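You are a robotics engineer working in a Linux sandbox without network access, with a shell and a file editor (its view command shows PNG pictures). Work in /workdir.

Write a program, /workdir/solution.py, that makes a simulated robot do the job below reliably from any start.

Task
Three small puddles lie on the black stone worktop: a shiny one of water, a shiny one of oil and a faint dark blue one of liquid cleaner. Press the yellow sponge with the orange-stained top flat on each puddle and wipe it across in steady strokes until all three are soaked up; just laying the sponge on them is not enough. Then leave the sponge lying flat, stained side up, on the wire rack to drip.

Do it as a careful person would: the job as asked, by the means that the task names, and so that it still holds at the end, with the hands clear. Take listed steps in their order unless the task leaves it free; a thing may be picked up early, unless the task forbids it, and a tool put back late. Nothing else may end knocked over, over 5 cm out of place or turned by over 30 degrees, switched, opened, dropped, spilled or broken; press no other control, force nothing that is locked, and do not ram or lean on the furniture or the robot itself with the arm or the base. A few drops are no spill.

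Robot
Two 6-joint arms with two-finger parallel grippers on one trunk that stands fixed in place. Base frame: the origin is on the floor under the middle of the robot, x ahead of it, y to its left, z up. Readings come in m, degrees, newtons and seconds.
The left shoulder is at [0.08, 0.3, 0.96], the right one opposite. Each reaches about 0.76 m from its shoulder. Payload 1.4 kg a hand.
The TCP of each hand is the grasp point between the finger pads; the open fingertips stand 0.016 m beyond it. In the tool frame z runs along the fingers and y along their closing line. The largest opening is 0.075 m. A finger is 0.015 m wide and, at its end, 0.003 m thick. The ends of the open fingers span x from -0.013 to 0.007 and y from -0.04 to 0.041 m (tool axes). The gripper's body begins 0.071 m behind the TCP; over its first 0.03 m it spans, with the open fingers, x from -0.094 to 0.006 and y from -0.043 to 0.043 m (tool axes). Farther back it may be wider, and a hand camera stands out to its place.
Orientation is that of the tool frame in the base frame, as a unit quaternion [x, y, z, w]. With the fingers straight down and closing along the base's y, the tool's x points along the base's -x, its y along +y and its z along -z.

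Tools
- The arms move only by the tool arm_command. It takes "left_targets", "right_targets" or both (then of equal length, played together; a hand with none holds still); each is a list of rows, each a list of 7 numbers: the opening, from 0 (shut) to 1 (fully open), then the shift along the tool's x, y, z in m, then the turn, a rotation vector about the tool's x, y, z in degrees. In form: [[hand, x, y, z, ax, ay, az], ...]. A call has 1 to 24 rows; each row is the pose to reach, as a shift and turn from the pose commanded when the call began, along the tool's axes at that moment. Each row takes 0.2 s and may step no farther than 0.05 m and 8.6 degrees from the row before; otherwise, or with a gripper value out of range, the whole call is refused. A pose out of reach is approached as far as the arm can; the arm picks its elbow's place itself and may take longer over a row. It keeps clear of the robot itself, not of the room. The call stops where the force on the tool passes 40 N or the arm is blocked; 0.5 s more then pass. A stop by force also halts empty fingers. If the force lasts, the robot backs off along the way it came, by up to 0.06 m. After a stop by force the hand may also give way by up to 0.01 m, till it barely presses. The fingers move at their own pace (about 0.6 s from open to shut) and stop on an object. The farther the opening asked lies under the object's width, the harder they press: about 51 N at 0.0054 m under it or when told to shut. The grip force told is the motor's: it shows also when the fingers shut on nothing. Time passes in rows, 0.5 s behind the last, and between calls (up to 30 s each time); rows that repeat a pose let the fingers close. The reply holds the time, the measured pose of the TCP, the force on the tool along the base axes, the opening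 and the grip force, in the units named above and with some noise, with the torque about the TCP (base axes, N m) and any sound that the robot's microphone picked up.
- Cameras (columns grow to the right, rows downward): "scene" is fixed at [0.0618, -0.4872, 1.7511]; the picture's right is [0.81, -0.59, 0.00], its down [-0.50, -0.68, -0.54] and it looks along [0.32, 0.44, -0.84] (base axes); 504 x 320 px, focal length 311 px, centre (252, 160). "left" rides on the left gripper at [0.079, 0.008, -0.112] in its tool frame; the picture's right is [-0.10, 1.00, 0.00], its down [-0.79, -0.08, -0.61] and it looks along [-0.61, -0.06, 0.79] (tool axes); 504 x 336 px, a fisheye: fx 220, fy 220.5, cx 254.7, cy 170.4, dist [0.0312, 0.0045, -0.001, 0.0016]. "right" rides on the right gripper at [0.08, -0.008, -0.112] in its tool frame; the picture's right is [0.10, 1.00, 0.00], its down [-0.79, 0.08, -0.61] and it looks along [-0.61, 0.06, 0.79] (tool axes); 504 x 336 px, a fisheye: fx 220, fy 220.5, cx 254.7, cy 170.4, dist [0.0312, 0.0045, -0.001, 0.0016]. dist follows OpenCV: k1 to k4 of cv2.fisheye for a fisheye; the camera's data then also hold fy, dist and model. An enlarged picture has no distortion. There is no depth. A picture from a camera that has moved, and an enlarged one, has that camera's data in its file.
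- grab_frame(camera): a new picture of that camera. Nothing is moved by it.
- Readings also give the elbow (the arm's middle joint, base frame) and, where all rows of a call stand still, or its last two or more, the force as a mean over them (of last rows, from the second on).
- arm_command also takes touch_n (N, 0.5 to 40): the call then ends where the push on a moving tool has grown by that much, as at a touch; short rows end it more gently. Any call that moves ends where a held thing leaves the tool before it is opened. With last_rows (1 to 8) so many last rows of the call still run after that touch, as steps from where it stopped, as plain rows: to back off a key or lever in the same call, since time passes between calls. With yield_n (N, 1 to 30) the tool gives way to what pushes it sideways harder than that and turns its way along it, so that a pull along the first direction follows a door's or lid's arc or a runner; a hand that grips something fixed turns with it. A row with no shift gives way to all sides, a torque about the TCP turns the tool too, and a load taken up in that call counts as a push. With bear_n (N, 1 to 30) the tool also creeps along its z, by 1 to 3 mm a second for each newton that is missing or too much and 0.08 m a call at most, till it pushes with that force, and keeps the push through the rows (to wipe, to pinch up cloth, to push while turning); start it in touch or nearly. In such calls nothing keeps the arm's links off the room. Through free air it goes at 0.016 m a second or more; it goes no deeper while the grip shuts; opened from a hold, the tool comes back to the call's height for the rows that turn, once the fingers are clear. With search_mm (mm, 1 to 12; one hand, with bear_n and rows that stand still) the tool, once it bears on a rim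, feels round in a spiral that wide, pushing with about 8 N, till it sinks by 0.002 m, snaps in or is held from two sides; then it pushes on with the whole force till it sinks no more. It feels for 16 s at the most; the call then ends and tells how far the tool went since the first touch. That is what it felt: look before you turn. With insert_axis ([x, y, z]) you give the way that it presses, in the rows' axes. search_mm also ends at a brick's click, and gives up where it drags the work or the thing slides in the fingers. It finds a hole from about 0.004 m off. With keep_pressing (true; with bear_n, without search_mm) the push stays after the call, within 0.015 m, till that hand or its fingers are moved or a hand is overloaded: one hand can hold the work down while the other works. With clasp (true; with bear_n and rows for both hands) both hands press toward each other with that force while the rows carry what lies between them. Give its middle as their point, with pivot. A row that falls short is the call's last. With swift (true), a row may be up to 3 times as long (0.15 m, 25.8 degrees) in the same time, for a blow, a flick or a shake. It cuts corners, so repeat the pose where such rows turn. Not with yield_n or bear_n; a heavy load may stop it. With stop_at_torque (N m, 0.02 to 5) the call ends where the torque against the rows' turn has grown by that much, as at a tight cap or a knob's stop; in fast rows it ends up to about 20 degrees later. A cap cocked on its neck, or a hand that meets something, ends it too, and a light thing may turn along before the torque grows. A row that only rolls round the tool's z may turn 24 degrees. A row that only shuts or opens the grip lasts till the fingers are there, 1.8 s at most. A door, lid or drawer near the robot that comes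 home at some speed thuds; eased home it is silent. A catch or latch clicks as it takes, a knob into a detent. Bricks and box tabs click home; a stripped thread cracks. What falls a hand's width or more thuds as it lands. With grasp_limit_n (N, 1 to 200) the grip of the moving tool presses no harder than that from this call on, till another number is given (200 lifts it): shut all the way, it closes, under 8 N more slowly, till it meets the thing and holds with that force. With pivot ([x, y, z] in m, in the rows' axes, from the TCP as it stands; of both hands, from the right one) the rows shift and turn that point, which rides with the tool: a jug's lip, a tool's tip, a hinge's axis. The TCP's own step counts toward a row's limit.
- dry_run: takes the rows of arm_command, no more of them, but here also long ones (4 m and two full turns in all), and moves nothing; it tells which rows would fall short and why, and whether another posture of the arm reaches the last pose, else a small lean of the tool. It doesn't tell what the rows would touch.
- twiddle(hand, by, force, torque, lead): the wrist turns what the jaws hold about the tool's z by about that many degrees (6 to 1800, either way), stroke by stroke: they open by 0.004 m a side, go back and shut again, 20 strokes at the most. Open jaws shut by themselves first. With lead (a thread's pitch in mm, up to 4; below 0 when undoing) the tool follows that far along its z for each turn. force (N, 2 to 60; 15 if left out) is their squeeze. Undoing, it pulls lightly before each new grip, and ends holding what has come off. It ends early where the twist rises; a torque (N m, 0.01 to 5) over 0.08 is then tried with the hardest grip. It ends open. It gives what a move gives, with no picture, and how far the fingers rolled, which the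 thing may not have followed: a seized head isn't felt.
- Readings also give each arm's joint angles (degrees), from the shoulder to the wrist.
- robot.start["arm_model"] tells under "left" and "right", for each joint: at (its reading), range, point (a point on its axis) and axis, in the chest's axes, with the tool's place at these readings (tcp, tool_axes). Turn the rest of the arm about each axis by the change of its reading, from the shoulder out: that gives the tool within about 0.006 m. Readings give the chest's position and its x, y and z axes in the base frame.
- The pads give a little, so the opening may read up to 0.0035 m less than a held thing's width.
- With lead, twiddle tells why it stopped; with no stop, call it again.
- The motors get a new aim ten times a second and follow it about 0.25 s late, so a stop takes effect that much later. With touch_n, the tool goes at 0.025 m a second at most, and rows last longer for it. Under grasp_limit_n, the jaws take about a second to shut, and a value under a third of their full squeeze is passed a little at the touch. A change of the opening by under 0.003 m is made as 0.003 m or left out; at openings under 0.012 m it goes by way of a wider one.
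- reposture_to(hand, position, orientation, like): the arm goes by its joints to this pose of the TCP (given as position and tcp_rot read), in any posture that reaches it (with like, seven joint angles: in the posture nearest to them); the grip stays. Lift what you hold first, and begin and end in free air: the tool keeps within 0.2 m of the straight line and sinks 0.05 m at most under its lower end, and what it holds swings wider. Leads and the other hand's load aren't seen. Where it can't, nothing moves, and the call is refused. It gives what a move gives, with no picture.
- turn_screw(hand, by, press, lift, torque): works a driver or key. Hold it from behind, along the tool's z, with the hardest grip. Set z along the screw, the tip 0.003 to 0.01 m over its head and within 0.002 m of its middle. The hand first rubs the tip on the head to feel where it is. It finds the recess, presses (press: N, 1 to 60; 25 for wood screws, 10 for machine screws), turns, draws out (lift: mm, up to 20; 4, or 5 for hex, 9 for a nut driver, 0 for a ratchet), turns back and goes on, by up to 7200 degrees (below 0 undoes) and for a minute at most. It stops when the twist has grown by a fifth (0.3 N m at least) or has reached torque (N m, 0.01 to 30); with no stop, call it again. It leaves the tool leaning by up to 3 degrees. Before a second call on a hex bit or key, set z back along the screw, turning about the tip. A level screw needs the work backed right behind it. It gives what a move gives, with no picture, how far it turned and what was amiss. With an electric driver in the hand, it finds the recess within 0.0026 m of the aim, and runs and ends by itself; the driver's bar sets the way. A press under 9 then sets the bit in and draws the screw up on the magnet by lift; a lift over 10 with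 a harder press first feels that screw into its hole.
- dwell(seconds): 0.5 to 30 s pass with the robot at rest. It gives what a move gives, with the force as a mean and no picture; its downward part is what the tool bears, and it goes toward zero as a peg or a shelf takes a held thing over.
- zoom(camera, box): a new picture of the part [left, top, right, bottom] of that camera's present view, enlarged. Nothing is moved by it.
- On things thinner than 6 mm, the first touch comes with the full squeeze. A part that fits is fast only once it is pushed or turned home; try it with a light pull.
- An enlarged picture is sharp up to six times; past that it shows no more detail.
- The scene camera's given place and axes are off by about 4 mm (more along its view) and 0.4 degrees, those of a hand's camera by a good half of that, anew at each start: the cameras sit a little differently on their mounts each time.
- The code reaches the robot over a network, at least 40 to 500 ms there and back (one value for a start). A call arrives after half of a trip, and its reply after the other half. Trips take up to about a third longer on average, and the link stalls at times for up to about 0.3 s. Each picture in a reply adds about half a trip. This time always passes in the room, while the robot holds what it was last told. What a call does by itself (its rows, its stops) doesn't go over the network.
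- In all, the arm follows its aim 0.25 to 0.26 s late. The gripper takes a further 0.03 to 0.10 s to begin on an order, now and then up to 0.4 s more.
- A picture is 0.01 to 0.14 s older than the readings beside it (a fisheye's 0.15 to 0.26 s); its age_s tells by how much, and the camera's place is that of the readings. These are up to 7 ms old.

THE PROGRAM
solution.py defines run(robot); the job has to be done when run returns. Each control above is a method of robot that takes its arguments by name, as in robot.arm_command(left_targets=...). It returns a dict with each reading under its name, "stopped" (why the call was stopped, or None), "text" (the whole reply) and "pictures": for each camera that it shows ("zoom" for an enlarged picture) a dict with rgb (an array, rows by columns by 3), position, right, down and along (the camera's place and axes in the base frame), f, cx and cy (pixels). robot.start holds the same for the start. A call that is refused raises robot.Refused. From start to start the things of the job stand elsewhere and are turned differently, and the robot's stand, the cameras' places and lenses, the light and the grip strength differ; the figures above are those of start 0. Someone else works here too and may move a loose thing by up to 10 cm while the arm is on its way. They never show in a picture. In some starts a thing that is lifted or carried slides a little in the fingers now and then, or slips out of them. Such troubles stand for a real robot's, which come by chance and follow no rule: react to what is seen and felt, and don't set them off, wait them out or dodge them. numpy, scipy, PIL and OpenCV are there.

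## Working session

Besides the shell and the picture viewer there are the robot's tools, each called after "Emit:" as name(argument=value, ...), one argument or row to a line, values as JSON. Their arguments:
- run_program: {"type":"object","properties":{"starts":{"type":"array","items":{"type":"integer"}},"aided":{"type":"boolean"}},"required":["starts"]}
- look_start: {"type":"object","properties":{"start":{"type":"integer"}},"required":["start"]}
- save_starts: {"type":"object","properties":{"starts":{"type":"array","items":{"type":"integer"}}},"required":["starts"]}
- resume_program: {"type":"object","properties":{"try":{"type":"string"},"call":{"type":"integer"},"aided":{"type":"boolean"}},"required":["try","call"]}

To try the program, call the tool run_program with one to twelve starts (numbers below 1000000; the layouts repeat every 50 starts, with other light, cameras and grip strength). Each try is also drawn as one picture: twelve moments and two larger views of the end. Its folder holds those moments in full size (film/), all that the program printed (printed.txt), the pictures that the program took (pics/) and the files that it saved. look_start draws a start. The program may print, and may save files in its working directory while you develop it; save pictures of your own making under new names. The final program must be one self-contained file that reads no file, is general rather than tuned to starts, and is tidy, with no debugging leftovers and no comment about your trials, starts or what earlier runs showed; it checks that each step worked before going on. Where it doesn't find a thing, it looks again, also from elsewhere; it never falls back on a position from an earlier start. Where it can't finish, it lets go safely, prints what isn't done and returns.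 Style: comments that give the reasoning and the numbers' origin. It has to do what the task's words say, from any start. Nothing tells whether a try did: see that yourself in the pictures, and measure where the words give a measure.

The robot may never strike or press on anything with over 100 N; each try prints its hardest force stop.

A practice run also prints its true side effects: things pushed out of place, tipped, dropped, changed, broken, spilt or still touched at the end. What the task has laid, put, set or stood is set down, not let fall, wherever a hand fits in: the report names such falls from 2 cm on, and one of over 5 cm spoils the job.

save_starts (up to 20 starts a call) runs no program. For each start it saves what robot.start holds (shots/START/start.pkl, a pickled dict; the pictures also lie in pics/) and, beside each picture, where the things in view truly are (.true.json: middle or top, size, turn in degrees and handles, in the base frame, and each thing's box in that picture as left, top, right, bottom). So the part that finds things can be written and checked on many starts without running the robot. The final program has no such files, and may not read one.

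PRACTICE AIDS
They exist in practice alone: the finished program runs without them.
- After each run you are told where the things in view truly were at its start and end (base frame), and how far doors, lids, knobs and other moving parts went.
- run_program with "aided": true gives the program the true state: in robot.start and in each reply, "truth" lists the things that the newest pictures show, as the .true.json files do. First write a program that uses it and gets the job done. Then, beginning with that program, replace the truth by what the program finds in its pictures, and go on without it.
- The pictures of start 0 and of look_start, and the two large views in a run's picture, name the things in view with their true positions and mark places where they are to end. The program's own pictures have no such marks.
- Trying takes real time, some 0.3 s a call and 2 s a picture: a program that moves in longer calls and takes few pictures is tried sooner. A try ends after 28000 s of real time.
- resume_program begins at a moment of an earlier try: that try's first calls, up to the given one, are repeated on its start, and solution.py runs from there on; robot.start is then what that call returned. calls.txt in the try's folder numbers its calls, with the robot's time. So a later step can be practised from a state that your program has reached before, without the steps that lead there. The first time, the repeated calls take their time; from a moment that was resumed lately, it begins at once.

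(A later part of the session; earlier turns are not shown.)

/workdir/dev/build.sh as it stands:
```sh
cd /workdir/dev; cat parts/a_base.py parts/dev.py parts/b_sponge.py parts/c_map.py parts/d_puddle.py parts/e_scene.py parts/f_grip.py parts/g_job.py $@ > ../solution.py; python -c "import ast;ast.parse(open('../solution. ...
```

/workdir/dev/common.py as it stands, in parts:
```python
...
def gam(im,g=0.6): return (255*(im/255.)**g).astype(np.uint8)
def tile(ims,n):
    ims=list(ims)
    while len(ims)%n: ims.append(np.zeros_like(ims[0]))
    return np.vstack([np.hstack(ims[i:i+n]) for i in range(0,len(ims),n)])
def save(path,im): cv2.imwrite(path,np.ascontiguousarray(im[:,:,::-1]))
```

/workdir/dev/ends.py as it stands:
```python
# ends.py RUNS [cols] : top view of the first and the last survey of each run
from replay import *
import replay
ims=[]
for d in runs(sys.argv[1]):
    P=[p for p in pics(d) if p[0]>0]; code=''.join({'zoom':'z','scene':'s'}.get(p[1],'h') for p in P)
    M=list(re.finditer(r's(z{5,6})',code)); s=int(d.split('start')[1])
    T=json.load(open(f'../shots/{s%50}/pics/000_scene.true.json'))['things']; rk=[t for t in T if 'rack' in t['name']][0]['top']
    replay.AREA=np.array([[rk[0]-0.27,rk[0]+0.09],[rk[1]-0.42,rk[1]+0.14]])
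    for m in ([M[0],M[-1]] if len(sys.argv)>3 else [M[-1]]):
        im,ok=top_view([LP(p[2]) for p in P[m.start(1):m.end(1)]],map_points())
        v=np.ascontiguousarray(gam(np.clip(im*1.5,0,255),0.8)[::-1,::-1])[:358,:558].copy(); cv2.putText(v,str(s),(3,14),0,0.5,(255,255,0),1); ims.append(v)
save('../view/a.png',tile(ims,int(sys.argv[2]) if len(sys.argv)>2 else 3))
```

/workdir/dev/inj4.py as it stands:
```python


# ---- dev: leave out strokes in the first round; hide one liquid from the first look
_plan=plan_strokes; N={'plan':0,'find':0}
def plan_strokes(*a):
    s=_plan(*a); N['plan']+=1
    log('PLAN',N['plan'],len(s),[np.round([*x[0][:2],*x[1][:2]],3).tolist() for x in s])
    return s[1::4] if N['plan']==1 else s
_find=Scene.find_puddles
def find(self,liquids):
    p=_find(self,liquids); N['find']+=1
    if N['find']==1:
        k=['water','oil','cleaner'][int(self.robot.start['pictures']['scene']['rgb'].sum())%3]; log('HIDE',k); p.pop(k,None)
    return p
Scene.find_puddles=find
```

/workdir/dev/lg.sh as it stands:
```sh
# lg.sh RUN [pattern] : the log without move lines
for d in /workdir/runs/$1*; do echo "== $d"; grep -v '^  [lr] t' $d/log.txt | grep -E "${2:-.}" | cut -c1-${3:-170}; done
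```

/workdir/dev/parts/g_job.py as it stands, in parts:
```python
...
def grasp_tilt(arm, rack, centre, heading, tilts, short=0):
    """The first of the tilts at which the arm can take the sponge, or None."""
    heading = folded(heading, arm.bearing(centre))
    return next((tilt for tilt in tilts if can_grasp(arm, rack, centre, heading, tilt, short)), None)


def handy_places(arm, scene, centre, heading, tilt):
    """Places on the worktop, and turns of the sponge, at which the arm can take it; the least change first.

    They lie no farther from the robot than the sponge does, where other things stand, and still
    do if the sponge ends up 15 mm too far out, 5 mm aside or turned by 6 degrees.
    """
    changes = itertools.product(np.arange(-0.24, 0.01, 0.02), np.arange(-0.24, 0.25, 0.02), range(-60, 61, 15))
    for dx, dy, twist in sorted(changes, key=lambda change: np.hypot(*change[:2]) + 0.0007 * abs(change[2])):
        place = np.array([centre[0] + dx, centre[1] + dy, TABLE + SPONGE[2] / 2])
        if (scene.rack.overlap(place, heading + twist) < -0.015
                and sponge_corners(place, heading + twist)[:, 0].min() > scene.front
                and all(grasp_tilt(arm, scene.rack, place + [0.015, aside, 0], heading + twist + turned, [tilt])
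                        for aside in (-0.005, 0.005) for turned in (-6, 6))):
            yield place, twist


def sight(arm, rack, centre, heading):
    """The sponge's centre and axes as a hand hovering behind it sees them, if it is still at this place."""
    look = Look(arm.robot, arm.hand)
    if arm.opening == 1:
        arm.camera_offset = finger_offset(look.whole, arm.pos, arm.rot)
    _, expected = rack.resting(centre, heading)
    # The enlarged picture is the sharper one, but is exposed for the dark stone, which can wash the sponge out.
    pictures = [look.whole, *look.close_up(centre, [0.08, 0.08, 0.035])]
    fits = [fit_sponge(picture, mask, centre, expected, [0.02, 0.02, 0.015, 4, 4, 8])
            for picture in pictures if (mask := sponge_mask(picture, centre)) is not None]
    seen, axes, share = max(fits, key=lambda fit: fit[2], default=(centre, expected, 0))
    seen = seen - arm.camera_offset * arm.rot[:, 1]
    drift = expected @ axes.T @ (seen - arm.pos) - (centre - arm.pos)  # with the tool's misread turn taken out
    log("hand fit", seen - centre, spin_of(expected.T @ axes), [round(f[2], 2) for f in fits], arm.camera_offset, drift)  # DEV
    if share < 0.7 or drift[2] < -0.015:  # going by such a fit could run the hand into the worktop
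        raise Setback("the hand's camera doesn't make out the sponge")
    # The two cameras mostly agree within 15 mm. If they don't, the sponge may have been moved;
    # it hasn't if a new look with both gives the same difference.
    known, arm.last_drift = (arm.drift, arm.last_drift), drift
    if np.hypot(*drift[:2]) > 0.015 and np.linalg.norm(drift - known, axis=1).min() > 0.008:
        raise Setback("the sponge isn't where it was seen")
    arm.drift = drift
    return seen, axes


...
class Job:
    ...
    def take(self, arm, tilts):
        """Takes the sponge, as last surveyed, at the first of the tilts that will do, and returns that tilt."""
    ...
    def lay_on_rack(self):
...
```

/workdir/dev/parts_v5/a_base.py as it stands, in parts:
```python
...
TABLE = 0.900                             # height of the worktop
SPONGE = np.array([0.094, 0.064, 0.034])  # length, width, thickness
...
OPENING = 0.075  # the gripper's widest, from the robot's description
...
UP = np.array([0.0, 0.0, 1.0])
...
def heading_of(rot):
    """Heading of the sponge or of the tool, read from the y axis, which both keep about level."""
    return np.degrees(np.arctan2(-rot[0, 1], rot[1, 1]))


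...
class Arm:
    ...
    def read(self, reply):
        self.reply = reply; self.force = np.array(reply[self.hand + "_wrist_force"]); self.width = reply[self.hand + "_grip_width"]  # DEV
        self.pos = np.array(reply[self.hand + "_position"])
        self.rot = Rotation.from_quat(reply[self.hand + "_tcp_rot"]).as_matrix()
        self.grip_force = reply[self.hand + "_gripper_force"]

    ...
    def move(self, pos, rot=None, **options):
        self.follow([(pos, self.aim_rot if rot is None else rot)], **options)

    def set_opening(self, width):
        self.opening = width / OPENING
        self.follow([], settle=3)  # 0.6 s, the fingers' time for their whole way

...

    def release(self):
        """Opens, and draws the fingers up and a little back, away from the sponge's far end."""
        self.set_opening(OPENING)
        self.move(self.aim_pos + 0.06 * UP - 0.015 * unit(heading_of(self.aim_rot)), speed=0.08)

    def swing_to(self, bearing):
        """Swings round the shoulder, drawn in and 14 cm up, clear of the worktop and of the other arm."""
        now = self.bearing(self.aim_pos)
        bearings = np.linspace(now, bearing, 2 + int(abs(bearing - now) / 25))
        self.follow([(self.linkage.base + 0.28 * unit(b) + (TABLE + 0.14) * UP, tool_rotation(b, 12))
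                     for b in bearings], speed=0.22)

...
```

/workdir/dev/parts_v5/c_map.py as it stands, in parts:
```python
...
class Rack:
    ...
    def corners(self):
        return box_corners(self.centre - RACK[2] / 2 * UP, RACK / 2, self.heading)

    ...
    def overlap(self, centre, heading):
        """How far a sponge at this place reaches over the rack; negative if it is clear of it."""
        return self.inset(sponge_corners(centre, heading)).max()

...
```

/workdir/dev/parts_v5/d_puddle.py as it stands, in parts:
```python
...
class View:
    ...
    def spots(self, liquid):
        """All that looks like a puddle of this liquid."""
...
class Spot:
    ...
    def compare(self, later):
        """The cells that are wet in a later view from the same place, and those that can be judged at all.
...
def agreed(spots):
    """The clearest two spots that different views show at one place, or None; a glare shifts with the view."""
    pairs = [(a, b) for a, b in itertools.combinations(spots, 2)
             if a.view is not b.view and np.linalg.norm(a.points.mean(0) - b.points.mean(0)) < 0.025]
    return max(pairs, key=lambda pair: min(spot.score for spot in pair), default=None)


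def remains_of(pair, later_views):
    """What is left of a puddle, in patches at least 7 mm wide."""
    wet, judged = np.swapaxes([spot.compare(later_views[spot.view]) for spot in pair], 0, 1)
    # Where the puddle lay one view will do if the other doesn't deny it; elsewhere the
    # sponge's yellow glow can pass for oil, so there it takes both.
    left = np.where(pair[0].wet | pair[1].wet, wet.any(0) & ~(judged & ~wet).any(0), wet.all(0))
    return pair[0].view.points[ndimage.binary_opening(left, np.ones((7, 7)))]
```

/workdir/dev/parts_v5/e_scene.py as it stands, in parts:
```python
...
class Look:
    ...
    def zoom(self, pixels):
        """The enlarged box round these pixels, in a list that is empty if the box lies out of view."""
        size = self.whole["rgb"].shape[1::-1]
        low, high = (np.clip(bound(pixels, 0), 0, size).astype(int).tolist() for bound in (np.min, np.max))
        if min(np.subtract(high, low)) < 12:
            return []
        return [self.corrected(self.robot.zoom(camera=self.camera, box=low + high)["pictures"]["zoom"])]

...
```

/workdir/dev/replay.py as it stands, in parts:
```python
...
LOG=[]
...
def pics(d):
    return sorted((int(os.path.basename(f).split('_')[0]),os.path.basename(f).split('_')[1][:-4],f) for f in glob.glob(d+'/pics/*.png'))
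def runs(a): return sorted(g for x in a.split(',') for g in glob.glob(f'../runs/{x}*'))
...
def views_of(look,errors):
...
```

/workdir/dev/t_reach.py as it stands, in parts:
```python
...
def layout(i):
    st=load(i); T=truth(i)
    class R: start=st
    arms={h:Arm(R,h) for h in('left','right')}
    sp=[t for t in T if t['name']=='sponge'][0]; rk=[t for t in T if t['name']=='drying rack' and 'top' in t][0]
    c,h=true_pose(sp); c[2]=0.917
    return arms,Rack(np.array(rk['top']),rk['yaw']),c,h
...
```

View /workdir/view/a.png

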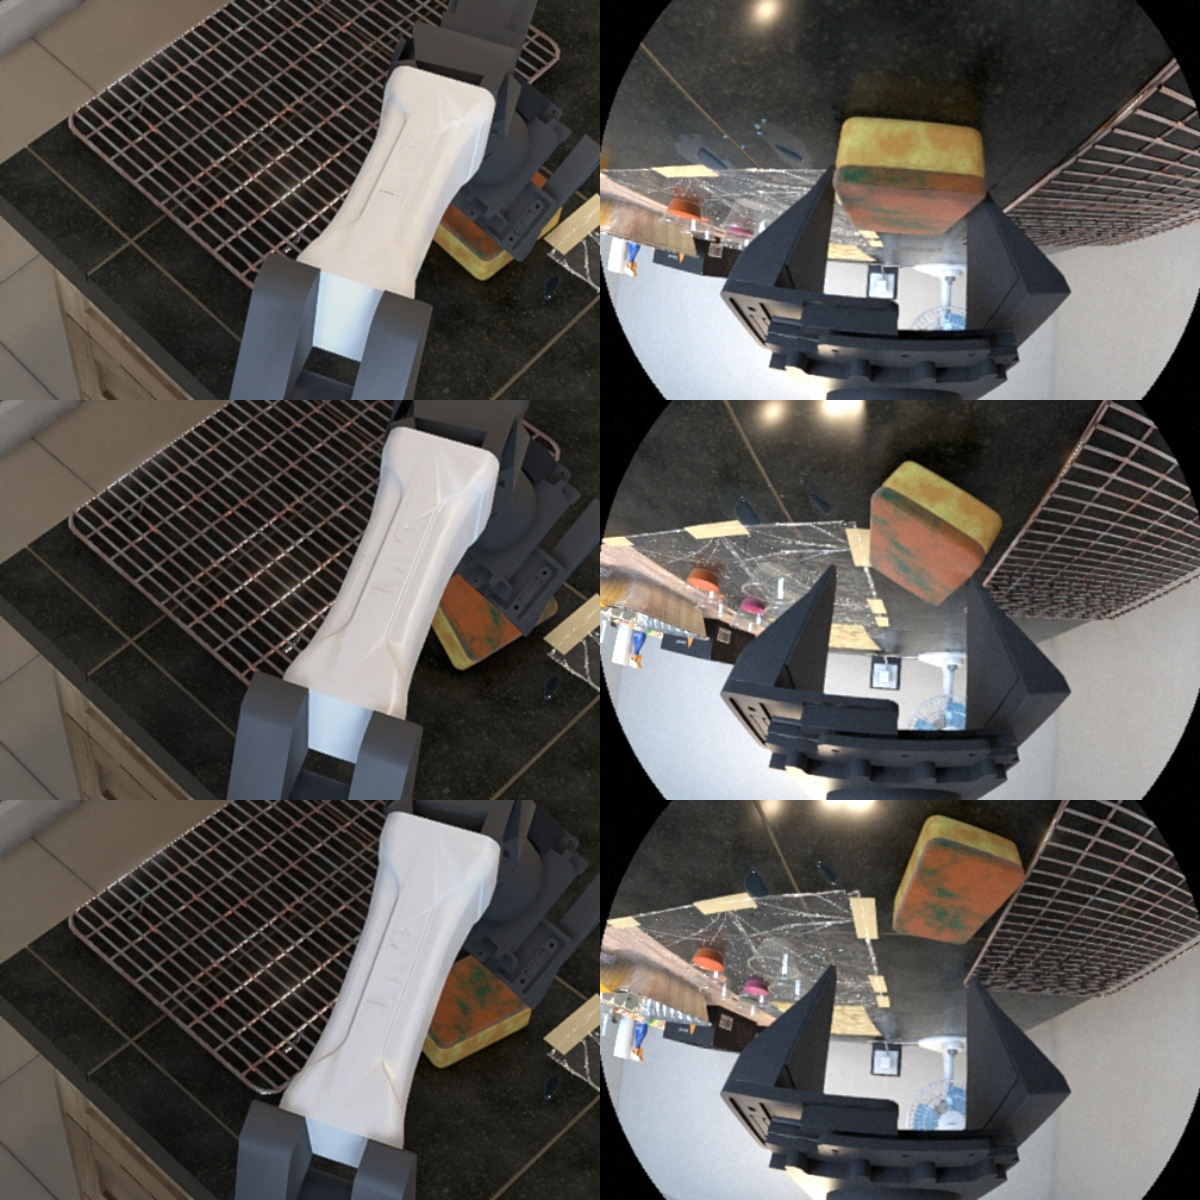

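```bash
cd /workdir/dev; cat > t_rel.py <<'E'
import re,glob,sys,numpy as np
rows=[]
for f in sorted(glob.glob('../runs/*/log.txt')):
    n=int(f.split('/')[2][:3])
    if not int(sys.argv[1])<=n<=int(sys.argv[2]): continue
    L=open(f).read().splitlines()
    P=lambda l:(np.array(eval(re.search(r'p=(\[.*?\])',l)[1])),float(re.search(r'hd=(\S+)',l)[1]),float(re.search(r' w=(\S+)',l)[1]),l.split()[0])
    for i,l in enumerate(L):
        if l.startswith(('set down','towing')):
            Q=[P(x) for x in L[i+1:i+16] if ' t=' in x and 'p=' in x]
            k=next((j for j,q in enumerate(Q) if q[2]>0.07),None)
            if not k or k+1>=len(Q): continue
            h=np.radians(Q[k][1]); side=np.array([-np.sin(h),np.cos(h),0]); base=np.array([0.06,0.3 if Q[k][3]=='l' else -0.3]); b=np.degrees(np.arctan2(*(Q[k][0][:2]-base)[::-1]))
            rows.append((l[:3]=='set',b-Q[k][1],1000*(Q[k][0]-Q[k-1][0])@side,1000*(Q[k+1][0]-Q[k-1][0])@side,1000*(Q[k+1][0]-Q[k][0])[2]))
R=np.array(rows); print(len(R))
for lo,hi in ((-90,-15),(-15,-5),(-5,5),(5,15),(15,25),(25,90)):
    m=(R[:,1]>lo)&(R[:,1]<=hi)
    if m.any(): print(lo,hi,m.sum(),'open %.1f+-%.1f  risen %.1f+-%.1f max %.1f  rise %.0f'%(R[m,2].mean(),R[m,2].std(),R[m,3].mean(),R[m,3].std(),np.abs(R[m,3]).max(),R[m,4].mean()))
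E
python t_rel.py 20 38
cat > ../solution.py <<'E'
import numpy as np
from scipy.spatial.transform import Rotation as R
def T(robot,tag):
    r=robot.zoom(camera='scene',box=[190,70,330,170]); robot.grab_frame(camera='right')
    t=[t for t in r['truth'] if t['name']=='sponge' and 'centre' in t]
    print(tag,[(x['centre']) for x in t])
def run(robot):
    rot=R.from_quat(robot.start['right_tcp_rot']).as_matrix(); print(robot.start['right_position'])
    r=robot.arm_command(right_targets=[[1,*(rot.T@[0,0,0.015*k]),0,0,0] for k in (1,2,3,4)]); T(robot,f'up {r["right_position"]}')
E
```

```text
156
-90 -15 34 open 0.6+-0.6  risen 1.5+-1.7 max 8.9  rise 55
-15 -5 9 open 0.3+-0.5  risen 2.2+-1.0 max 3.3  rise 51
-5 5 26 open -0.0+-0.5  risen 0.0+-1.1 max 3.0  rise 41
5 15 14 open -0.1+-0.8  risen -1.8+-1.0 max 3.3  rise 43
15 25 53 open -0.8+-0.6  risen -3.0+-1.4 max 6.0  rise 47
25 90 20 open -0.2+-0.8  risen -2.2+-2.0 max 5.4  rise 49
```

Emit:
resume_program(
  try="038_start307",
  call=107,
  aided=true,
)

```text
start 307: the program ran to its end; ended at 135 s after 3 calls; force stops 0; side effects: none; picture: runs/043_start307/film.png
truly, at the start (base frame, m): sponge middle [0.599, -0.092, 0.917]; drying rack top [0.6, 0.11, 0.918], turned 0.0 degrees; drying rack middle [0.6, 0.11, 0.909], turned 0.0 degrees
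truly, at the end (base frame, m): sponge middle [0.604, -0.092, 0.917]; drying rack top [0.6, 0.11, 0.918], turned 0.0 degrees; top left island unit drawer middle [0.567, -0.09, 0.769], slid to 0.0 (shut 0.0, open 0.475); empty portion cup middle [0.71, -0.255, 0.917], turned -90.0 degrees; drying rack middle [0.6, 0.11, 0.909], turned 0.0 degrees; empty portion cup middle [0.795, -0.27, 0.917], turned -90.0 degrees; cup of orange wash middle [0.729, -0.382, 0.917], turned -90.0 degrees; second left island unit drawer middle [0.567, -0.09, 0.628], slid to 0.0 (shut 0.0, open 0.475); cup of rose wash middle [0.85, -0.366, 0.917], turned -90.0 degrees; cup with dried pink paint middle [0.82, -0.434, 0.917], turned -90.0 degrees
truly, parts that move: top left island unit drawer slides from 0 (shut) to 475 (open) mm: 0 at the start, 0 to 0 on the way, 0 at the end; second left island unit drawer slides from 0 (shut) to 475 (open) mm: 0 at the start, 0 to 0 on the way, 0 at the end; third left island unit drawer slides from 0 (shut) to 475 (open) mm: 0 at the start, 0 to 0 on the way, 0 at the end
[0.5875, -0.0906, 0.9306]
up [0.5862, -0.0919, 0.9869] [[0.604, -0.092, 0.917]]
```

```bash
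cd /workdir/dev; python - <<'E'
p='parts/a_base.py'; s=open(p).read()
old=s[s.index('    def release(self):'):s.index('    def swing_to')]
s=s.replace(old,'''    def release(self):
        """Opens and rises straight up: on a slanted way the joints' friction makes a finger rub, and tip the sponge."""
        self.set_opening(OPENING)
        self.move(self.aim_pos + 0.06 * UP, speed=0.08)

''')
open(p,'w').write(s)
p='parts/g_job.py'; s=open(p).read()
old=s[s.index('def handy_places'):s.index('def sight')]
s=s.replace(old,'''def handy_places(arm, scene, centre, heading, tilt):
    """Places on the worktop, and turns of the sponge, at which the arm can take it; the least change first.

    They lie beyond the worktop's known front but, as other things stand farther out, no farther than the
    sponge or its length. They still do if it ends up 15 mm too far out, 5 mm aside or turned by 6 degrees.
    """
    xs = np.arange(max(centre[0], scene.front + SPONGE[0]), scene.front, -0.02)
    changes = itertools.product(xs - centre[0], np.arange(-0.3, 0.31, 0.02), range(-60, 61, 15))
    for dx, dy, twist in sorted(changes, key=lambda change: np.hypot(*change[:2]) + 0.0007 * abs(change[2])):
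        place = np.array([centre[0] + dx, centre[1] + dy, TABLE + SPONGE[2] / 2])
        if scene.rack.overlap(place, heading + twist) < -0.015 and all(
                grasp_tilt(arm, scene.rack, place + [0.015, aside, 0], heading + twist + turned, [tilt])
                for aside in (-0.005, 0.005) for turned in (-6, 6)):
            yield place, twist


''')
open(p,'w').write(s)
E
sh build.sh; cat replay.py | head -40; cat > t_bring2.py <<'E'
# offline: can the sponge be got from many places to the right hand (wiping) and on to the rack?
from t_reach import *
import replay,sys,time
class Done(Exception): pass
def sim(a):
    i,dx,dy,h,mode=a
    arms,rack,_,_=layout(i); steps=[]; c=rack.centre+[dx,dy,0]; c[2]=0.917
    job=Job.__new__(Job); job.left,job.right=arms['left'],arms['right']
    class S: pass
    sc=job.scene=S(); sc.rack=rack; sc.sponge=(c,h); sc.front=sc.rack.corners()[:,0].min(); sc.survey=lambda:None
    def tow(arm,rack,centre,heading,tilt,short,goal,twist): steps.append(f'tow {arm.hand[0]} d{np.round(goal-centre,2)[:2].tolist()} {twist}'); sc.sponge=(goal,heading+twist)
    def tw(arm,rack,centre,heading,poses):
        t=heading_of(poses[-1][1])-heading_of(poses[0][1]); steps.append(f'nudge {arm.hand[0]} {t:.0f}'); sc.sponge=(centre+0.5*np.array(LOG[-1][6]),heading+t)
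    def gr(*a): raise Done
    replay.tow=tow; replay.nudge=tw; replay.go_round=gr; t0=time.time()
    try: job.take(job.right,[46] if rack.centre[0]>0.62 else [40,42,44,46]) if mode=='wipe' else job.lay_on_rack()
    except Done: pass
    except GiveUp as g: steps.append('GIVEUP '+str(g))
    return a,rack.centre[:2].round(2).tolist(),steps,time.time()-t0
from multiprocessing import Pool
if __name__=='__main__':
  seen={}
  for i in range(50): seen.setdefault(tuple(layout(i)[1].centre[:2].round(2)),i)
  print(seen); rng=np.random.default_rng(int(sys.argv[1]))
  A=[(int(rng.choice(list(seen.values()))),round(rng.uniform(-0.2,0.03),3),round(rng.uniform(-0.36,-0.19),3),int(rng.normal(0,30)),m) for _ in range(int(sys.argv[2])) for m in ('wipe','rack')]
  n=0;tm=0
  with Pool(2) as p:
    for a,r,st,t in p.imap(sim,A):
        tm=max(tm,t)
        if any('GIVEUP' in s for s in st) or len(st)>2: print(a,r,'; '.join(st),flush=True); n+=1
  print(n,'of',len(A),'max time',tm)
E
timeout 560 python t_bring2.py 0 100
```

```text
# offline replay of the looking steps from a run's pictures
import glob,os,pickle,sys,json,re,time
from common import loadpic,tile,save,gam
for f in ['a_base','dev','b_sponge','c_map','d_puddle','e_scene','f_grip','g_job']: exec(open(f'parts/{f}.py').read())
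LOG=[]
def log(*a): LOG.append([np.round(np.asarray(x,float),4).tolist() if isinstance(x,(np.ndarray,float,np.floating)) else x for x in a])
def LP(f):
    p=loadpic(f)
    for k in ('position','right','down','along'): p[k]=np.array(p[k])
    return p
def pics(d):
    return sorted((int(os.path.basename(f).split('_')[0]),os.path.basename(f).split('_')[1][:-4],f) for f in glob.glob(d+'/pics/*.png'))
def runs(a): return sorted(g for x in a.split(',') for g in glob.glob(f'../runs/{x}*'))
def looks(d):
    """(scene tiles, scene frame, sponge zoom, [hand zoom pairs]) for every survey"""
    P=[p for p in pics(d) if p[0]>0]; out=[]
    code=''.join({'zoom':'z','scene':'s'}.get(p[1],'h') for p in P)
    old=int(os.path.basename(d)[:3])<25
    for m in re.finditer(r'(z{5,6})s*(s)(z)s*((?:hzz)*)' if old else r'(s)(z{5,6}?)s?(z)((?:hzz)*|$)(?!z)',code):
        t,s=(1,2) if old else (2,1)
        out.append(([p[2] for p in P[m.start(t):m.end(t)]],P[m.start(s)][2],P[m.start(3)][2],[[P[k+1][2],P[k+2][2]] for k in range(m.start(4),m.end(4),3)]))
    return out
class FakeLook:
    def __init__(s,whole,close): s.whole=LP(whole); s.close=LP(close)
    def close_up(s,c,h): return [s.close]
def corr(p,e): return {**p,**{a:e.T@p[a] for a in('right','down','along')}}
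def views_of(look,errors):
    tiles=[LP(f) for f in look[0]]; rack=find_rack(tiles); sp=find_sponge(FakeLook(look[1],look[2]),rack); things=[rack.corners(),sponge_corners(*sp)]
    V=[View(tiles,things)]
    for n,h in enumerate(look[3]):
        ps=[LP(f) for f in h]
        if n not in errors: errors[n]=camera_error(ps,V[0])
        V.append(View([corr(p,errors[n]) for p in ps],things))
    return V,rack,sp
{(np.float64(0.59), np.float64(0.17)): 0, (np.float64(0.6), np.float64(0.21)): 1, (np.float64(0.6), np.float64(0.16)): 2, (np.float64(0.65), np.float64(0.11)): 3, (np.float64(0.6), np.float64(0.18)): 6, (np.float64(0.6), np.float64(0.11)): 7, (np.float64(0.59), np.float64(0.26)): 17, (np.float64(0.65), np.float64(0.16)): 19, (np.float64(0.6), np.float64(0.23)): 38, (np.float64(0.65), np.float64(0.21)): 45}
0 of 200 max time 2.3391175270080566
```

```bash
cd /workdir/dev; sed -i 's/rng.uniform(-0.2,0.03)/rng.uniform(-0.24,float(sys.argv[3]))/; s/rng.uniform(-0.36,-0.19)/rng.uniform(-0.40,-0.14)/' t_bring2.py; timeout 500 python t_bring2.py 1 120 0.08; sh build.sh inj4.py
```

```text
{(np.float64(0.59), np.float64(0.17)): 0, (np.float64(0.6), np.float64(0.21)): 1, (np.float64(0.6), np.float64(0.16)): 2, (np.float64(0.65), np.float64(0.11)): 3, (np.float64(0.6), np.float64(0.18)): 6, (np.float64(0.6), np.float64(0.11)): 7, (np.float64(0.59), np.float64(0.26)): 17, (np.float64(0.65), np.float64(0.16)): 19, (np.float64(0.6), np.float64(0.23)): 38, (np.float64(0.65), np.float64(0.21)): 45}
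(19, 0.07, -0.266, 63, 'wipe') [0.65, 0.16] nudge r -30; nudge r -15; tow r d[-0.06, 0.0] 0
(6, 0.025, -0.17, -13, 'wipe') [0.6, 0.18] nudge l 0; nudge l 15; tow l d[-0.04, -0.02] 0
(19, 0.054, -0.221, 0, 'rack') [0.65, 0.16] nudge r 0; nudge r 15; tow r d[-0.14, 0.02] -30
(45, 0.076, -0.203, -17, 'wipe') [0.65, 0.21] GIVEUP the sponge lies out of reach
(45, 0.052, -0.266, -23, 'wipe') [0.65, 0.21] nudge r 30; nudge r 0; tow r d[-0.06, -0.02] 0
(19, 0.063, -0.15, 5, 'wipe') [0.65, 0.16] GIVEUP the sponge lies out of reach
(7, -0.063, -0.159, 1, 'wipe') [0.6, 0.11] nudge r 0; nudge r 0; tow r d[0.0, -0.02] 0
(45, 0.068, -0.331, 40, 'wipe') [0.65, 0.21] nudge r 0; nudge r -15; tow r d[-0.04, -0.02] -15
(3, 0.009, -0.158, -35, 'rack') [0.65, 0.11] nudge r 45; nudge r 0; tow r d[-0.02, -0.02] 0
(45, 0.045, -0.146, 17, 'wipe') [0.65, 0.21] GIVEUP the sponge lies out of reach
(19, 0.063, -0.191, 19, 'rack') [0.65, 0.16] GIVEUP the sponge lies out of reach
(45, 0.045, -0.165, -13, 'rack') [0.65, 0.21] GIVEUP the sponge lies out of reach
(2, -0.179, -0.151, -22, 'wipe') [0.6, 0.16] nudge l 0; nudge r 0; nudge r 0; tow r d[0.0, -0.02] 0
13 of 240 max time 2.1734650135040283
```

Emit:
run_program(
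  starts=[319,307,348,317],
  aided=true,
)

```text
start 319: the program ran to its end; ended at 712 s after 663 calls; force stops 0; side effects: none; picture: runs/044_start319/film.png
truly, at the start (base frame, m): sponge middle [0.651, -0.032, 0.917]; drying rack top [0.65, 0.16, 0.918], turned 0.0 degrees; drying rack middle [0.65, 0.16, 0.909], turned 0.0 degrees; top left island unit drawer middle [0.617, -0.04, 0.769], slid to 0.0 (shut 0.0, open 0.475)
truly, at the end (base frame, m): sponge middle [0.558, 0.187, 0.935]; drying rack top [0.65, 0.16, 0.918], turned 0.0 degrees
truly, parts that move: top left island unit drawer slides from 0 (shut) to 475 (open) mm: 0 at the start, 0 to 0 on the way, 0 at the end; second left island unit drawer slides from 0 (shut) to 475 (open) mm: 0 at the start, 0 to 0 on the way, 0 at the end; third left island unit drawer slides from 0 (shut) to 475 (open) mm: 0 at the start, 0 to 0 on the way, 0 at the end

start 307: the program ran to its end; ended at 610 s after 486 calls; force stops 0; side effects: none; picture: runs/044_start307/film.png
truly, at the start (base frame, m): sponge middle [0.599, -0.092, 0.917]; drying rack top [0.6, 0.11, 0.918], turned 0.0 degrees; drying rack middle [0.6, 0.11, 0.909], turned 0.0 degrees
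truly, at the end (base frame, m): sponge middle [0.518, 0.07, 0.935]; drying rack top [0.6, 0.11, 0.918], turned 0.0 degrees
truly, parts that move: top left island unit drawer slides from 0 (shut) to 475 (open) mm: 0 at the start, 0 to 0 on the way, 0 at the end; second left island unit drawer slides from 0 (shut) to 475 (open) mm: 0 at the start, 0 to 0 on the way, 0 at the end; third left island unit drawer slides from 0 (shut) to 475 (open) mm: 0 at the start, 0 to 0 on the way, 0 at the end

start 348: the program ran to its end; ended at 588 s after 469 calls; force stops 0; side effects: none; picture: runs/044_start348/film.png
truly, at the start (base frame, m): sponge middle [0.614, 0.016, 0.917]; drying rack top [0.65, 0.21, 0.918], turned 0.0 degrees; drying rack middle [0.65, 0.21, 0.909], turned 0.0 degrees; top left island unit drawer middle [0.617, 0.01, 0.769], slid to 0.0 (shut 0.0, open 0.475); middle island unit drawer middle [0.617, -0.6, 0.768], slid to 0.0 (shut 0.0, open 0.475)
truly, at the end (base frame, m): sponge middle [0.563, 0.246, 0.935]; drying rack top [0.65, 0.21, 0.918], turned 0.0 degrees
truly, parts that move: top left island unit drawer slides from 0 (shut) to 475 (open) mm: 0 at the start, 0 to 0 on the way, 0 at the end; middle island unit drawer slides from 0 (shut) to 475 (open) mm: 0 at the start, 0 to 0 on the way, 0 at the end; second left island unit drawer slides from 0 (shut) to 475 (open) mm: 0 at the start, 0 to 0 on the way, 0 at the end; third left island unit drawer slides from 0 (shut) to 475 (open) mm: 0 at the start, 0 to 0 on the way, 0 at the end
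Not done: wiping up the puddles (some oil is left).

start 317: the program ran to its end; ended at 733 s after 527 calls; force stops 0; side effects: none; picture: runs/044_start317/film.png
truly, at the start (base frame, m): sponge middle [0.594, 0.06, 0.917]; drying rack top [0.59, 0.264, 0.918], turned 0.0 degrees; drying rack middle [0.59, 0.264, 0.909], turned 0.0 degrees; middle island unit drawer middle [0.567, -0.55, 0.768], slid to 0.0 (shut 0.0, open 0.475); top left island unit drawer middle [0.567, 0.06, 0.769], slid to 0.0 (shut 0.0, open 0.475)
truly, at the end (base frame, m): sponge middle [0.505, 0.294, 0.935]; drying rack top [0.59, 0.264, 0.918], turned 0.0 degrees
truly, parts that move: middle island unit drawer slides from 0 (shut) to 475 (open) mm: 0 at the start, 0 to 0 on the way, 0 at the end; top left island unit drawer slides from 0 (shut) to 475 (open) mm: 0 at the start, 0 to 0 on the way, 0 at the end; second left island unit drawer slides from 0 (shut) to 475 (open) mm: 0 at the start, 0 to 0 on the way, 0 at the end; third left island unit drawer slides from 0 (shut) to 475 (open) mm: 0 at the start, 0 to 0 on the way, 0 at the end
```

```bash
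cd /workdir/dev; sh lg.sh 044_start348 'PLAN|HIDE|remains|SETBACK|take|tow|nudge|set down|inset|puddle|survey' 190 | cut -c1-190; cat t_rem.py; python ends.py 044 2
```

```text
== /workdir/runs/044_start348
survey ([0.614, 0.016, 0.917], -9.7, 0.932)
puddle water [(0, 0.318, [0.447, -0.154], [0.076, 0.087]), (1, 0.324, [0.451, -0.153], [0.072, 0.086])]
puddle oil [(0, 0.063, [0.451, -0.03], [0.075, 0.08]), (1, 0.062, [0.453, -0.034], [0.068, 0.075])]
puddle cleaner [(0, 0.321, [0.587, -0.15], [0.075, 0.093]), (1, 0.284, [0.587, -0.15], [0.075, 0.091])]
HIDE cleaner
PLAN 1 10 [[0.497, -0.027, 0.495, -0.123], [0.499, 0.09, 0.497, -0.0], [0.508, -0.066, 0.434, -0.065], [0.507, -0.1, 0.434, -0.098], [0.506, -0.133, 0.433, -0.132], [0.506, -0.166, 0.433, -0
survey ([0.614, 0.016, 0.917], -9.7, 0.932)
take right [44, 46] None
tow left [0.6086, 0.0136, 0.917] -10.3026 44 0 [-0.04, 0.0, 0.0] 15
towing 0.0452 6.0
survey ([0.579, 0.021, 0.917], 5.1, 0.932)
take right [44, 46] 44
set down [0.5735, 0.0189, 0.917] 4.8927
survey ([0.582, 0.026, 0.917], 5.1, 0.932)
remains {'water': 3778, 'oil': 1494}
PLAN 2 9 [[0.502, -0.04, 0.501, -0.114], [0.487, 0.079, 0.486, -0.004], [0.507, -0.08, 0.434, -0.079], [0.507, -0.119, 0.433, -0.117], [0.506, -0.157, 0.433, -0.156], [0.509, 0.04, 0.436, 0.
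survey ([0.582, 0.026, 0.917], 5.1, 0.932)
take right [40, 42, 44, 46] None
tow left [0.5762, 0.0237, 0.917] 4.8705 42 0 [-0.02, -0.02, 0.0] 0
towing 0.045 5.5
survey ([0.565, 0.009, 0.917], 5.7, 0.932)
take right [40, 42, 44, 46] 42
set down [0.5735, 0.0189, 0.917] 4.8927
SHORT ["right hand out of reach, approached as far as the arm can: row 4 (row 4: the arm can't take that pose from this posture; short by 0.006 m and 0.0 degrees)"]
survey ([0.475, -0.004, 0.917], 8.9, 0.932)
remains {'water': 0, 'oil': 284}
PLAN 3 3 [[0.476, -0.03, 0.476, -0.051], [0.507, -0.07, 0.434, -0.068], [0.507, -0.095, 0.434, -0.093]]
survey ([0.475, -0.004, 0.917], 8.9, 0.932)
take right [34, 36, 38, 40, 42, 44, 46] 34
SHORT ["right hand out of reach, approached as far as the arm can: row 4 (row 4: the arm can't take that pose from this posture; short by 0.003 m and 0.0 degrees)"]
set down [0.5735, 0.0189, 0.917] 4.8927
survey ([0.556, 0.002, 0.917], 7.0, 0.932)
remains {'water': 0, 'oil': 284}
survey ([0.556, 0.002, 0.917], 7.0, 0.932)
inset -0.117
take left [34, 36, 38, 40, 42, 44, 46] 40
set down [0.5576, 0.249, 0.935] 0
survey ([0.563, 0.246, 0.935], 0.6, 0.95)
inset 0.0534
from replay import *
ims=[]
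for d in sorted(g for a in sys.argv[1].split(',') for g in glob.glob(f'../runs/{a}*')):
    L=[l for l in looks(d) if l[3]]; err={}
    V,rack,sp=views_of(L[0],err)
    pud={l:agreed([s for v in V for s in v.spots(l)]) for l in LIQUIDS}
    W,rack,sp=views_of(L[1],err); later=dict(zip(V,W))
    out=d[-3:]
    for l,pair in pud.items():
        r=remains_of(pair,later); out+=f' {l} {len(r)}'
        if len(r):
            out+=str(np.round(r.mean(0),3))
            for s in pair:
                v=later[s.view]; wet,dry=s.remains(v)
                im=gam(np.clip(v.rgb*1.6,0,255),0.8); im[~v.stone]//=2
                cv2.drawContours(im,cv2.findContours(wet.astype(np.uint8),0,1)[0],-1,(255,0,0),1)
                cv2.drawContours(im,cv2.findContours(s.wet.astype(np.uint8),0,1)[0],-1,(0,255,0),1)
                a,b=s.cell; im=im[max(0,a-90):a+130,b-110:b+110][::-1,::-1]
                o=np.zeros((220,220,3),np.uint8); o[:im.shape[0],:im.shape[1]]=im; o=cv2.resize(o,None,fx=2,fy=2); cv2.putText(o,d[-3:],(3,14),0,0.5,(255,255,0),1); ims.append(o)
    print(out,flush=True)
if ims: save('../view/a.png',tile(ims,4))
```

View /workdir/view/a.png

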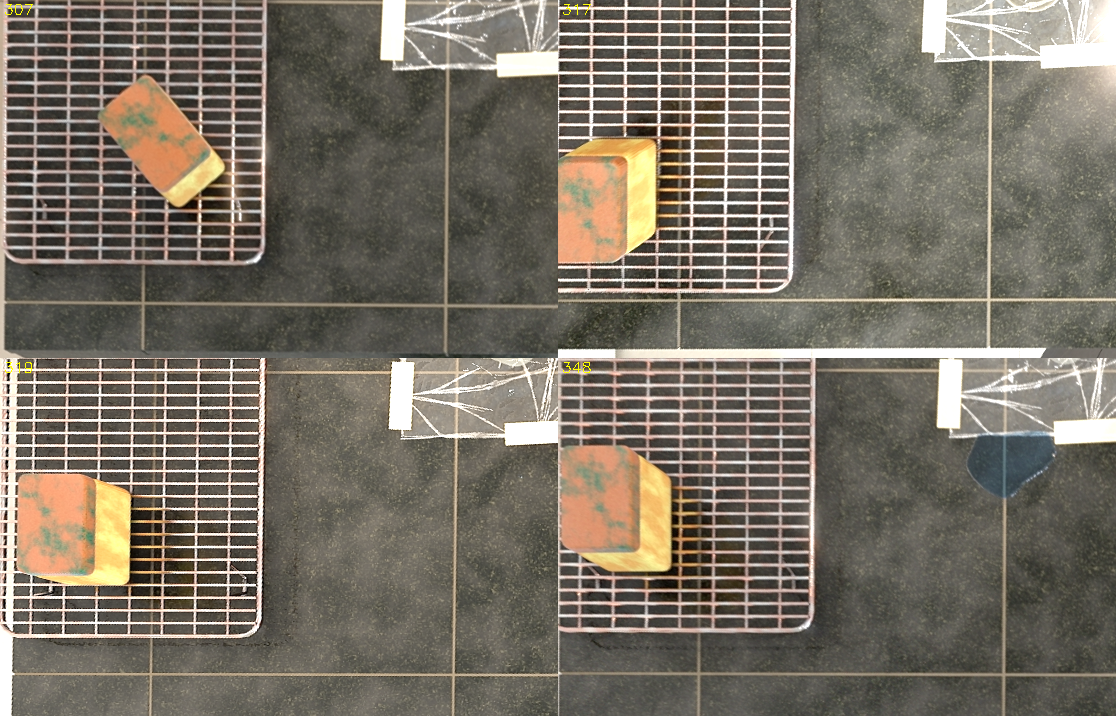

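```bash
cd /workdir/dev; f=../runs/044_start348/log.txt; n=$(grep -n 'set down' $f | sed -n 2p | cut -d: -f1); sed -n "$((n-16)),$((n+14))p" $f | cut -c1-200; echo; n=$(grep -n 'set down' $f | sed -n 3p | cut -d: -f1); sed -n "$((n-10)),$((n+8))p" $f | cut -c1-200
cat > t_rem2.py <<'E'
# t_rem2.py RUN liquid : first and later views with the spot and the remains
from replay import *
d=runs(sys.argv[1])[0]; l=sys.argv[2]
P=[p for p in pics(d) if p[0]>0]; code=''.join({'zoom':'z','scene':'s'}.get(p[1],'h') for p in P)
L=[([p[2] for p in P[m.start(2):m.start(2)+6]],P[m.start(1)][2],P[m.start(3)][2],[[P[k+1][2],P[k+2][2]] for k in range(m.start(4),m.end(4),3)]) for m in re.finditer(r'(s)(z{6})s?(z)z*((?:hzz)+)(?!z)',code)]
print(len(L)); err={}; ims=[]
V,rack,sp=views_of(L[0],err); pair=agreed([s for v in V for s in v.spots(l)])
for look in L:
    W,rack,sp=views_of(look,err); later=dict(zip(V,W)); r=remains_of(pair,later); print(len(r),r.mean(0) if len(r) else '',sp)
    for s in pair:
        v=later[s.view]; wet,judged=s.compare(v)
        im=gam(np.clip(v.rgb*1.6,0,255),0.8); im[~v.stone]//=2
        cv2.drawContours(im,cv2.findContours(s.wet.astype(np.uint8),0,1)[0],-1,(0,255,0),1)
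        cv2.drawContours(im,cv2.findContours(wet.astype(np.uint8),0,1)[0],-1,(255,0,0),1)
        a,b=s.cell; im=im[max(0,a-70):a+130,b-100:b+100][::-1,::-1]
        ims.append(cv2.resize(im,(300,300)))
save('../view/a.png',tile(ims[0::2]+ims[1::2],len(L)))
E
python t_rem2.py 044_start348 oil
```

```text
rack same [0.1881, 0.9601, 0.9847]
slid [0.0007, 0.0008, -0.0033] [0.113, 0.058, 0.06]
  r t=365.0 p=[0.51, -0.043, 0.955] off=[-2, 2, 4] rot=[0, 0, 0] tilt=42 hd=-3 F=[-8.1, -5.4, -1.5] w=0.0354 gf=8.2
  r t=366.2 p=[0.513, -0.042, 0.933] off=[1, 3, 10] rot=[0, 0, 0] tilt=42 hd=-3 F=[1.4, 1.5, 2.9] w=0.0354 gf=8.0
  r t=367.2 p=[0.514, -0.041, 0.931] off=[2, 4, 14] rot=[1, -1, 0] tilt=43 hd=-3 F=[0.9, 2.0, 4.0] w=0.0354 gf=8.1
  r t=368.8 p=[0.515, -0.04, 0.929] off=[3, 4, 12] rot=[1, -1, 0] tilt=43 hd=-3 F=[-0.8, -0.2, 4.9] w=0.0354 gf=8.0
  r t=374.1 p=[0.441, -0.04, 0.925] off=[32, 10, 8] rot=[3, -8, -2] tilt=42 hd=-3 F=[7.7, 2.5, 6.0] w=0.0355 gf=9.2
stroked [0.5078, -0.0472, 0.917] [0.4345, -0.0461, 0.917] [0.0028, 0.0043, -0.0041]
  r t=375.9 p=[0.441, -0.044, 0.933] off=[2, 0, -26] rot=[0, 0, 0] tilt=42 hd=-3 F=[2.6, 4.7, -0.6] w=0.0354 gf=7.5
  r t=376.9 p=[0.438, -0.046, 0.943] off=[-1, -2, -30] rot=[-1, 1, 0] tilt=41 hd=-3 F=[0.0, 0.6, -2.9] w=0.0354 gf=7.6
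slid [0.0011, 0.0004, -0.0031] [0.102, 0.051, 0.069]
  r t=379.0 p=[0.507, -0.007, 0.954] off=[-1, 4, 3] rot=[0, 0, 0] tilt=42 hd=0 F=[-7.6, -7.1, -2.5] w=0.0354 gf=7.8
slid [0.0011, 0.0002, -0.0029] [0.111, 0.059, 0.063]
  r t=380.4 p=[0.508, -0.007, 0.952] off=[0, 4, 9] rot=[0, 0, 0] tilt=42 hd=0 F=[1.4, 0.9, 1.9] w=0.0354 gf=8.4
  r t=381.4 p=[0.508, -0.007, 0.947] off=[0, 4, 8] rot=[0, 0, 0] tilt=42 hd=0 F=[2.3, 2.8, 3.2] w=0.0354 gf=8.1
  r t=383.0 p=[0.576, 0.025, 0.943] off=[-2, 4, 5] rot=[0, 0, 0] tilt=42 hd=3 F=[-9.8, -7.4, -2.9] w=0.0354 gf=7.6
set down [0.5735, 0.0189, 0.917] 4.8927
  r t=384.2 p=[0.58, 0.027, 0.931] off=[2, 7, 9] rot=[1, -1, 0] tilt=43 hd=3 F=[8.6, 7.7, 4.7] w=0.0354 gf=8.5
  r t=386.2 p=[0.578, 0.028, 0.928] off=[1, 7, 6] rot=[1, -1, 0] tilt=43 hd=3 F=[2.7, 2.4, 0.8] w=0.075 gf=0.0
  r t=387.8 p=[0.566, 0.017, 0.977] off=[0, 4, -5] rot=[0, 0, 0] tilt=42 hd=3 F=[-5.2, -4.2, -1.3] w=0.075 gf=0.1
SHORT ["right hand out of reach, approached as far as the arm can: row 4 (row 4: the arm can't take that pose from this posture; short by 0.006 m and 0.0 degrees)"]
  r t=388.9 p=[0.557, 0.012, 0.989] off=[1, 5, -16] rot=[-1, 1, 0] tilt=41 hd=3 F=[4.8, 4.5, 0.3] w=0.075 gf=0.1
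  r t=394.2 p=[0.157, -0.559, 1.037] off=[1, 4, -3] rot=[0, 0, 0] tilt=12 hd=-70 F=[0.5, 2.2, -1.1] w=0.075 gf=0.1
survey ([0.475, -0.004, 0.917], 8.9, 0.932)
rack [0.6471, 0.2076, 0.918] -0.9076 0.5316
scene fit [0.4701, -0.0053, 0.917] 8.3181 0.9667 False
  hue step 18.0831
scene fit [0.7533, -0.316, 0.917] 112.9842 0.5167 False
scene fit [0.8375, -0.2737, 0.917] 14.2753 0.4833 False
  r t=403.7 p=[0.336, -0.25, 1.035] off=[0, 2, -5] rot=[0, 0, 0] tilt=12 hd=10 F=[2.0, -0.5, 1.4] w=0.075 gf=0.0
  r t=405.5 p=[0.42, -0.233, 1.097] off=[1, 3, -3] rot=[0, 0, 0] tilt=24 hd=15 F=[-5.1, 0.2, -4.6] w=0.075 gf=0.0

  r t=487.6 p=[0.44, -0.083, 0.925] off=[33, 9, 10] rot=[3, -7, -1] tilt=34 hd=-3 F=[5.7, 0.7, 4.8] w=0.0352 gf=8.9
stroked [0.5071, -0.0945, 0.917] [0.4337, -0.0934, 0.917] [0.0024, 0.0073, -0.0026]
  r t=489.2 p=[0.438, -0.09, 0.936] off=[0, 1, -22] rot=[-1, 1, 0] tilt=33 hd=-3 F=[-2.2, -1.0, -3.0] w=0.035 gf=7.7
  r t=490.4 p=[0.437, -0.09, 0.945] off=[0, 1, -23] rot=[-1, 1, 0] tilt=33 hd=-3 F=[-3.6, -1.5, -3.7] w=0.035 gf=7.6
slid [0.0017, 0.0007, -0.0045] [0.086, 0.06, 0.055]
  r t=492.6 p=[0.508, -0.036, 0.956] off=[1, -2, 3] rot=[0, 0, -1] tilt=34 hd=-1 F=[-7.8, -7.2, -3.6] w=0.035 gf=7.7
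slid [0.0, 0.0007, -0.0048] [0.094, 0.059, 0.059]
  r t=494.0 p=[0.509, -0.036, 0.95] off=[1, -1, 7] rot=[0, 0, -1] tilt=34 hd=-1 F=[0.1, 0.4, 1.3] w=0.035 gf=7.8
  r t=495.6 p=[0.551, 0.003, 0.948] off=[-1, -3, 5] rot=[0, 0, 0] tilt=34 hd=2 F=[-5.9, -4.9, -0.5] w=0.035 gf=7.4
SHORT ["right hand out of reach, approached as far as the arm can: row 4 (row 4: the arm can't take that pose from this posture; short by 0.003 m and 0.0 degrees)"]
set down [0.5735, 0.0189, 0.917] 4.8927
  r t=496.8 p=[0.554, 0.005, 0.93] off=[2, -1, 10] rot=[1, -1, 0] tilt=35 hd=3 F=[8.7, 6.1, 4.7] w=0.0351 gf=8.4
  r t=498.8 p=[0.554, 0.004, 0.928] off=[1, -2, 8] rot=[1, -1, 0] tilt=35 hd=2 F=[2.8, 1.1, 1.7] w=0.075 gf=0.0
  r t=500.4 p=[0.536, -0.007, 0.975] off=[0, -3, -5] rot=[0, 0, 0] tilt=34 hd=3 F=[-6.2, -4.8, -3.2] w=0.075 gf=0.1
  r t=501.6 p=[0.525, -0.014, 0.996] off=[1, -2, -10] rot=[0, 1, 0] tilt=33 hd=3 F=[5.8, 4.3, 0.7] w=0.075 gf=0.1
  r t=506.8 p=[0.154, -0.563, 1.042] off=[-2, 0, 2] rot=[0, 0, 0] tilt=12 hd=-70 F=[-0.4, 5.3, -4.1] w=0.075 gf=0.1
survey ([0.556, 0.002, 0.917], 7.0, 0.932)
rack [0.6471, 0.2076, 0.918] -0.8965 0.5317
scene fit [0.5508, -0.0002, 0.917] 6.4009 0.9583 False
4
3005 [0.49998935 0.01511448 0.9       ] (array([0.60866459, 0.01365072, 0.917     ]), np.float64(-10.236961222009025))
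1494 [0.48707296 0.01781727 0.9       ] (array([0.57620815, 0.02368675, 0.917     ]), np.float64(4.8586418187478575))
284 [ 0.47647535 -0.07183803  0.9       ] (array([ 0.47011398, -0.00531648,  0.917     ]), np.float64(8.318143943915176))
284 [ 0.50666549 -0.07153521  0.9       ] (array([ 5.50765833e-01, -2.38122529e-04,  9.17000000e-01]), np.float64(6.400854807513295))
```

View /workdir/view/a.png

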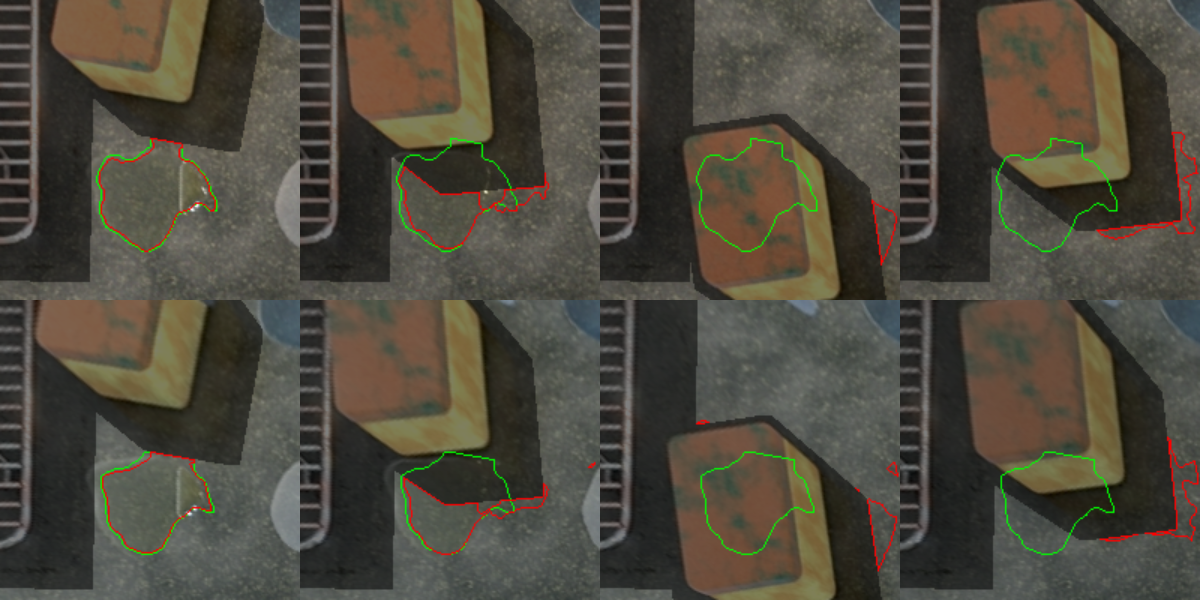

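```bash
cd /workdir/dev; grep -E ' (38[3-9]|39[0-5])\.[0-9]' ../runs/044_start348/calls.txt; cat > ../solution.py <<'E'
def run(robot):
    r=robot.zoom(camera='scene',box=[150,70,330,190]); robot.grab_frame(camera='right')
    print([(x['centre'],x['corners']) for x in r['truth'] if x['name']=='sponge' and 'centre' in x])
E
```

```text
297 383.0 s arm_command
298 384.2 s arm_command
299 386.2 s arm_command
300 387.8 s arm_command
301 388.9 s arm_command
302 394.2 s arm_command
303 394.4 s grab_frame
304 394.9 s zoom
305 395.3 s zoom
306 395.7 s zoom
```

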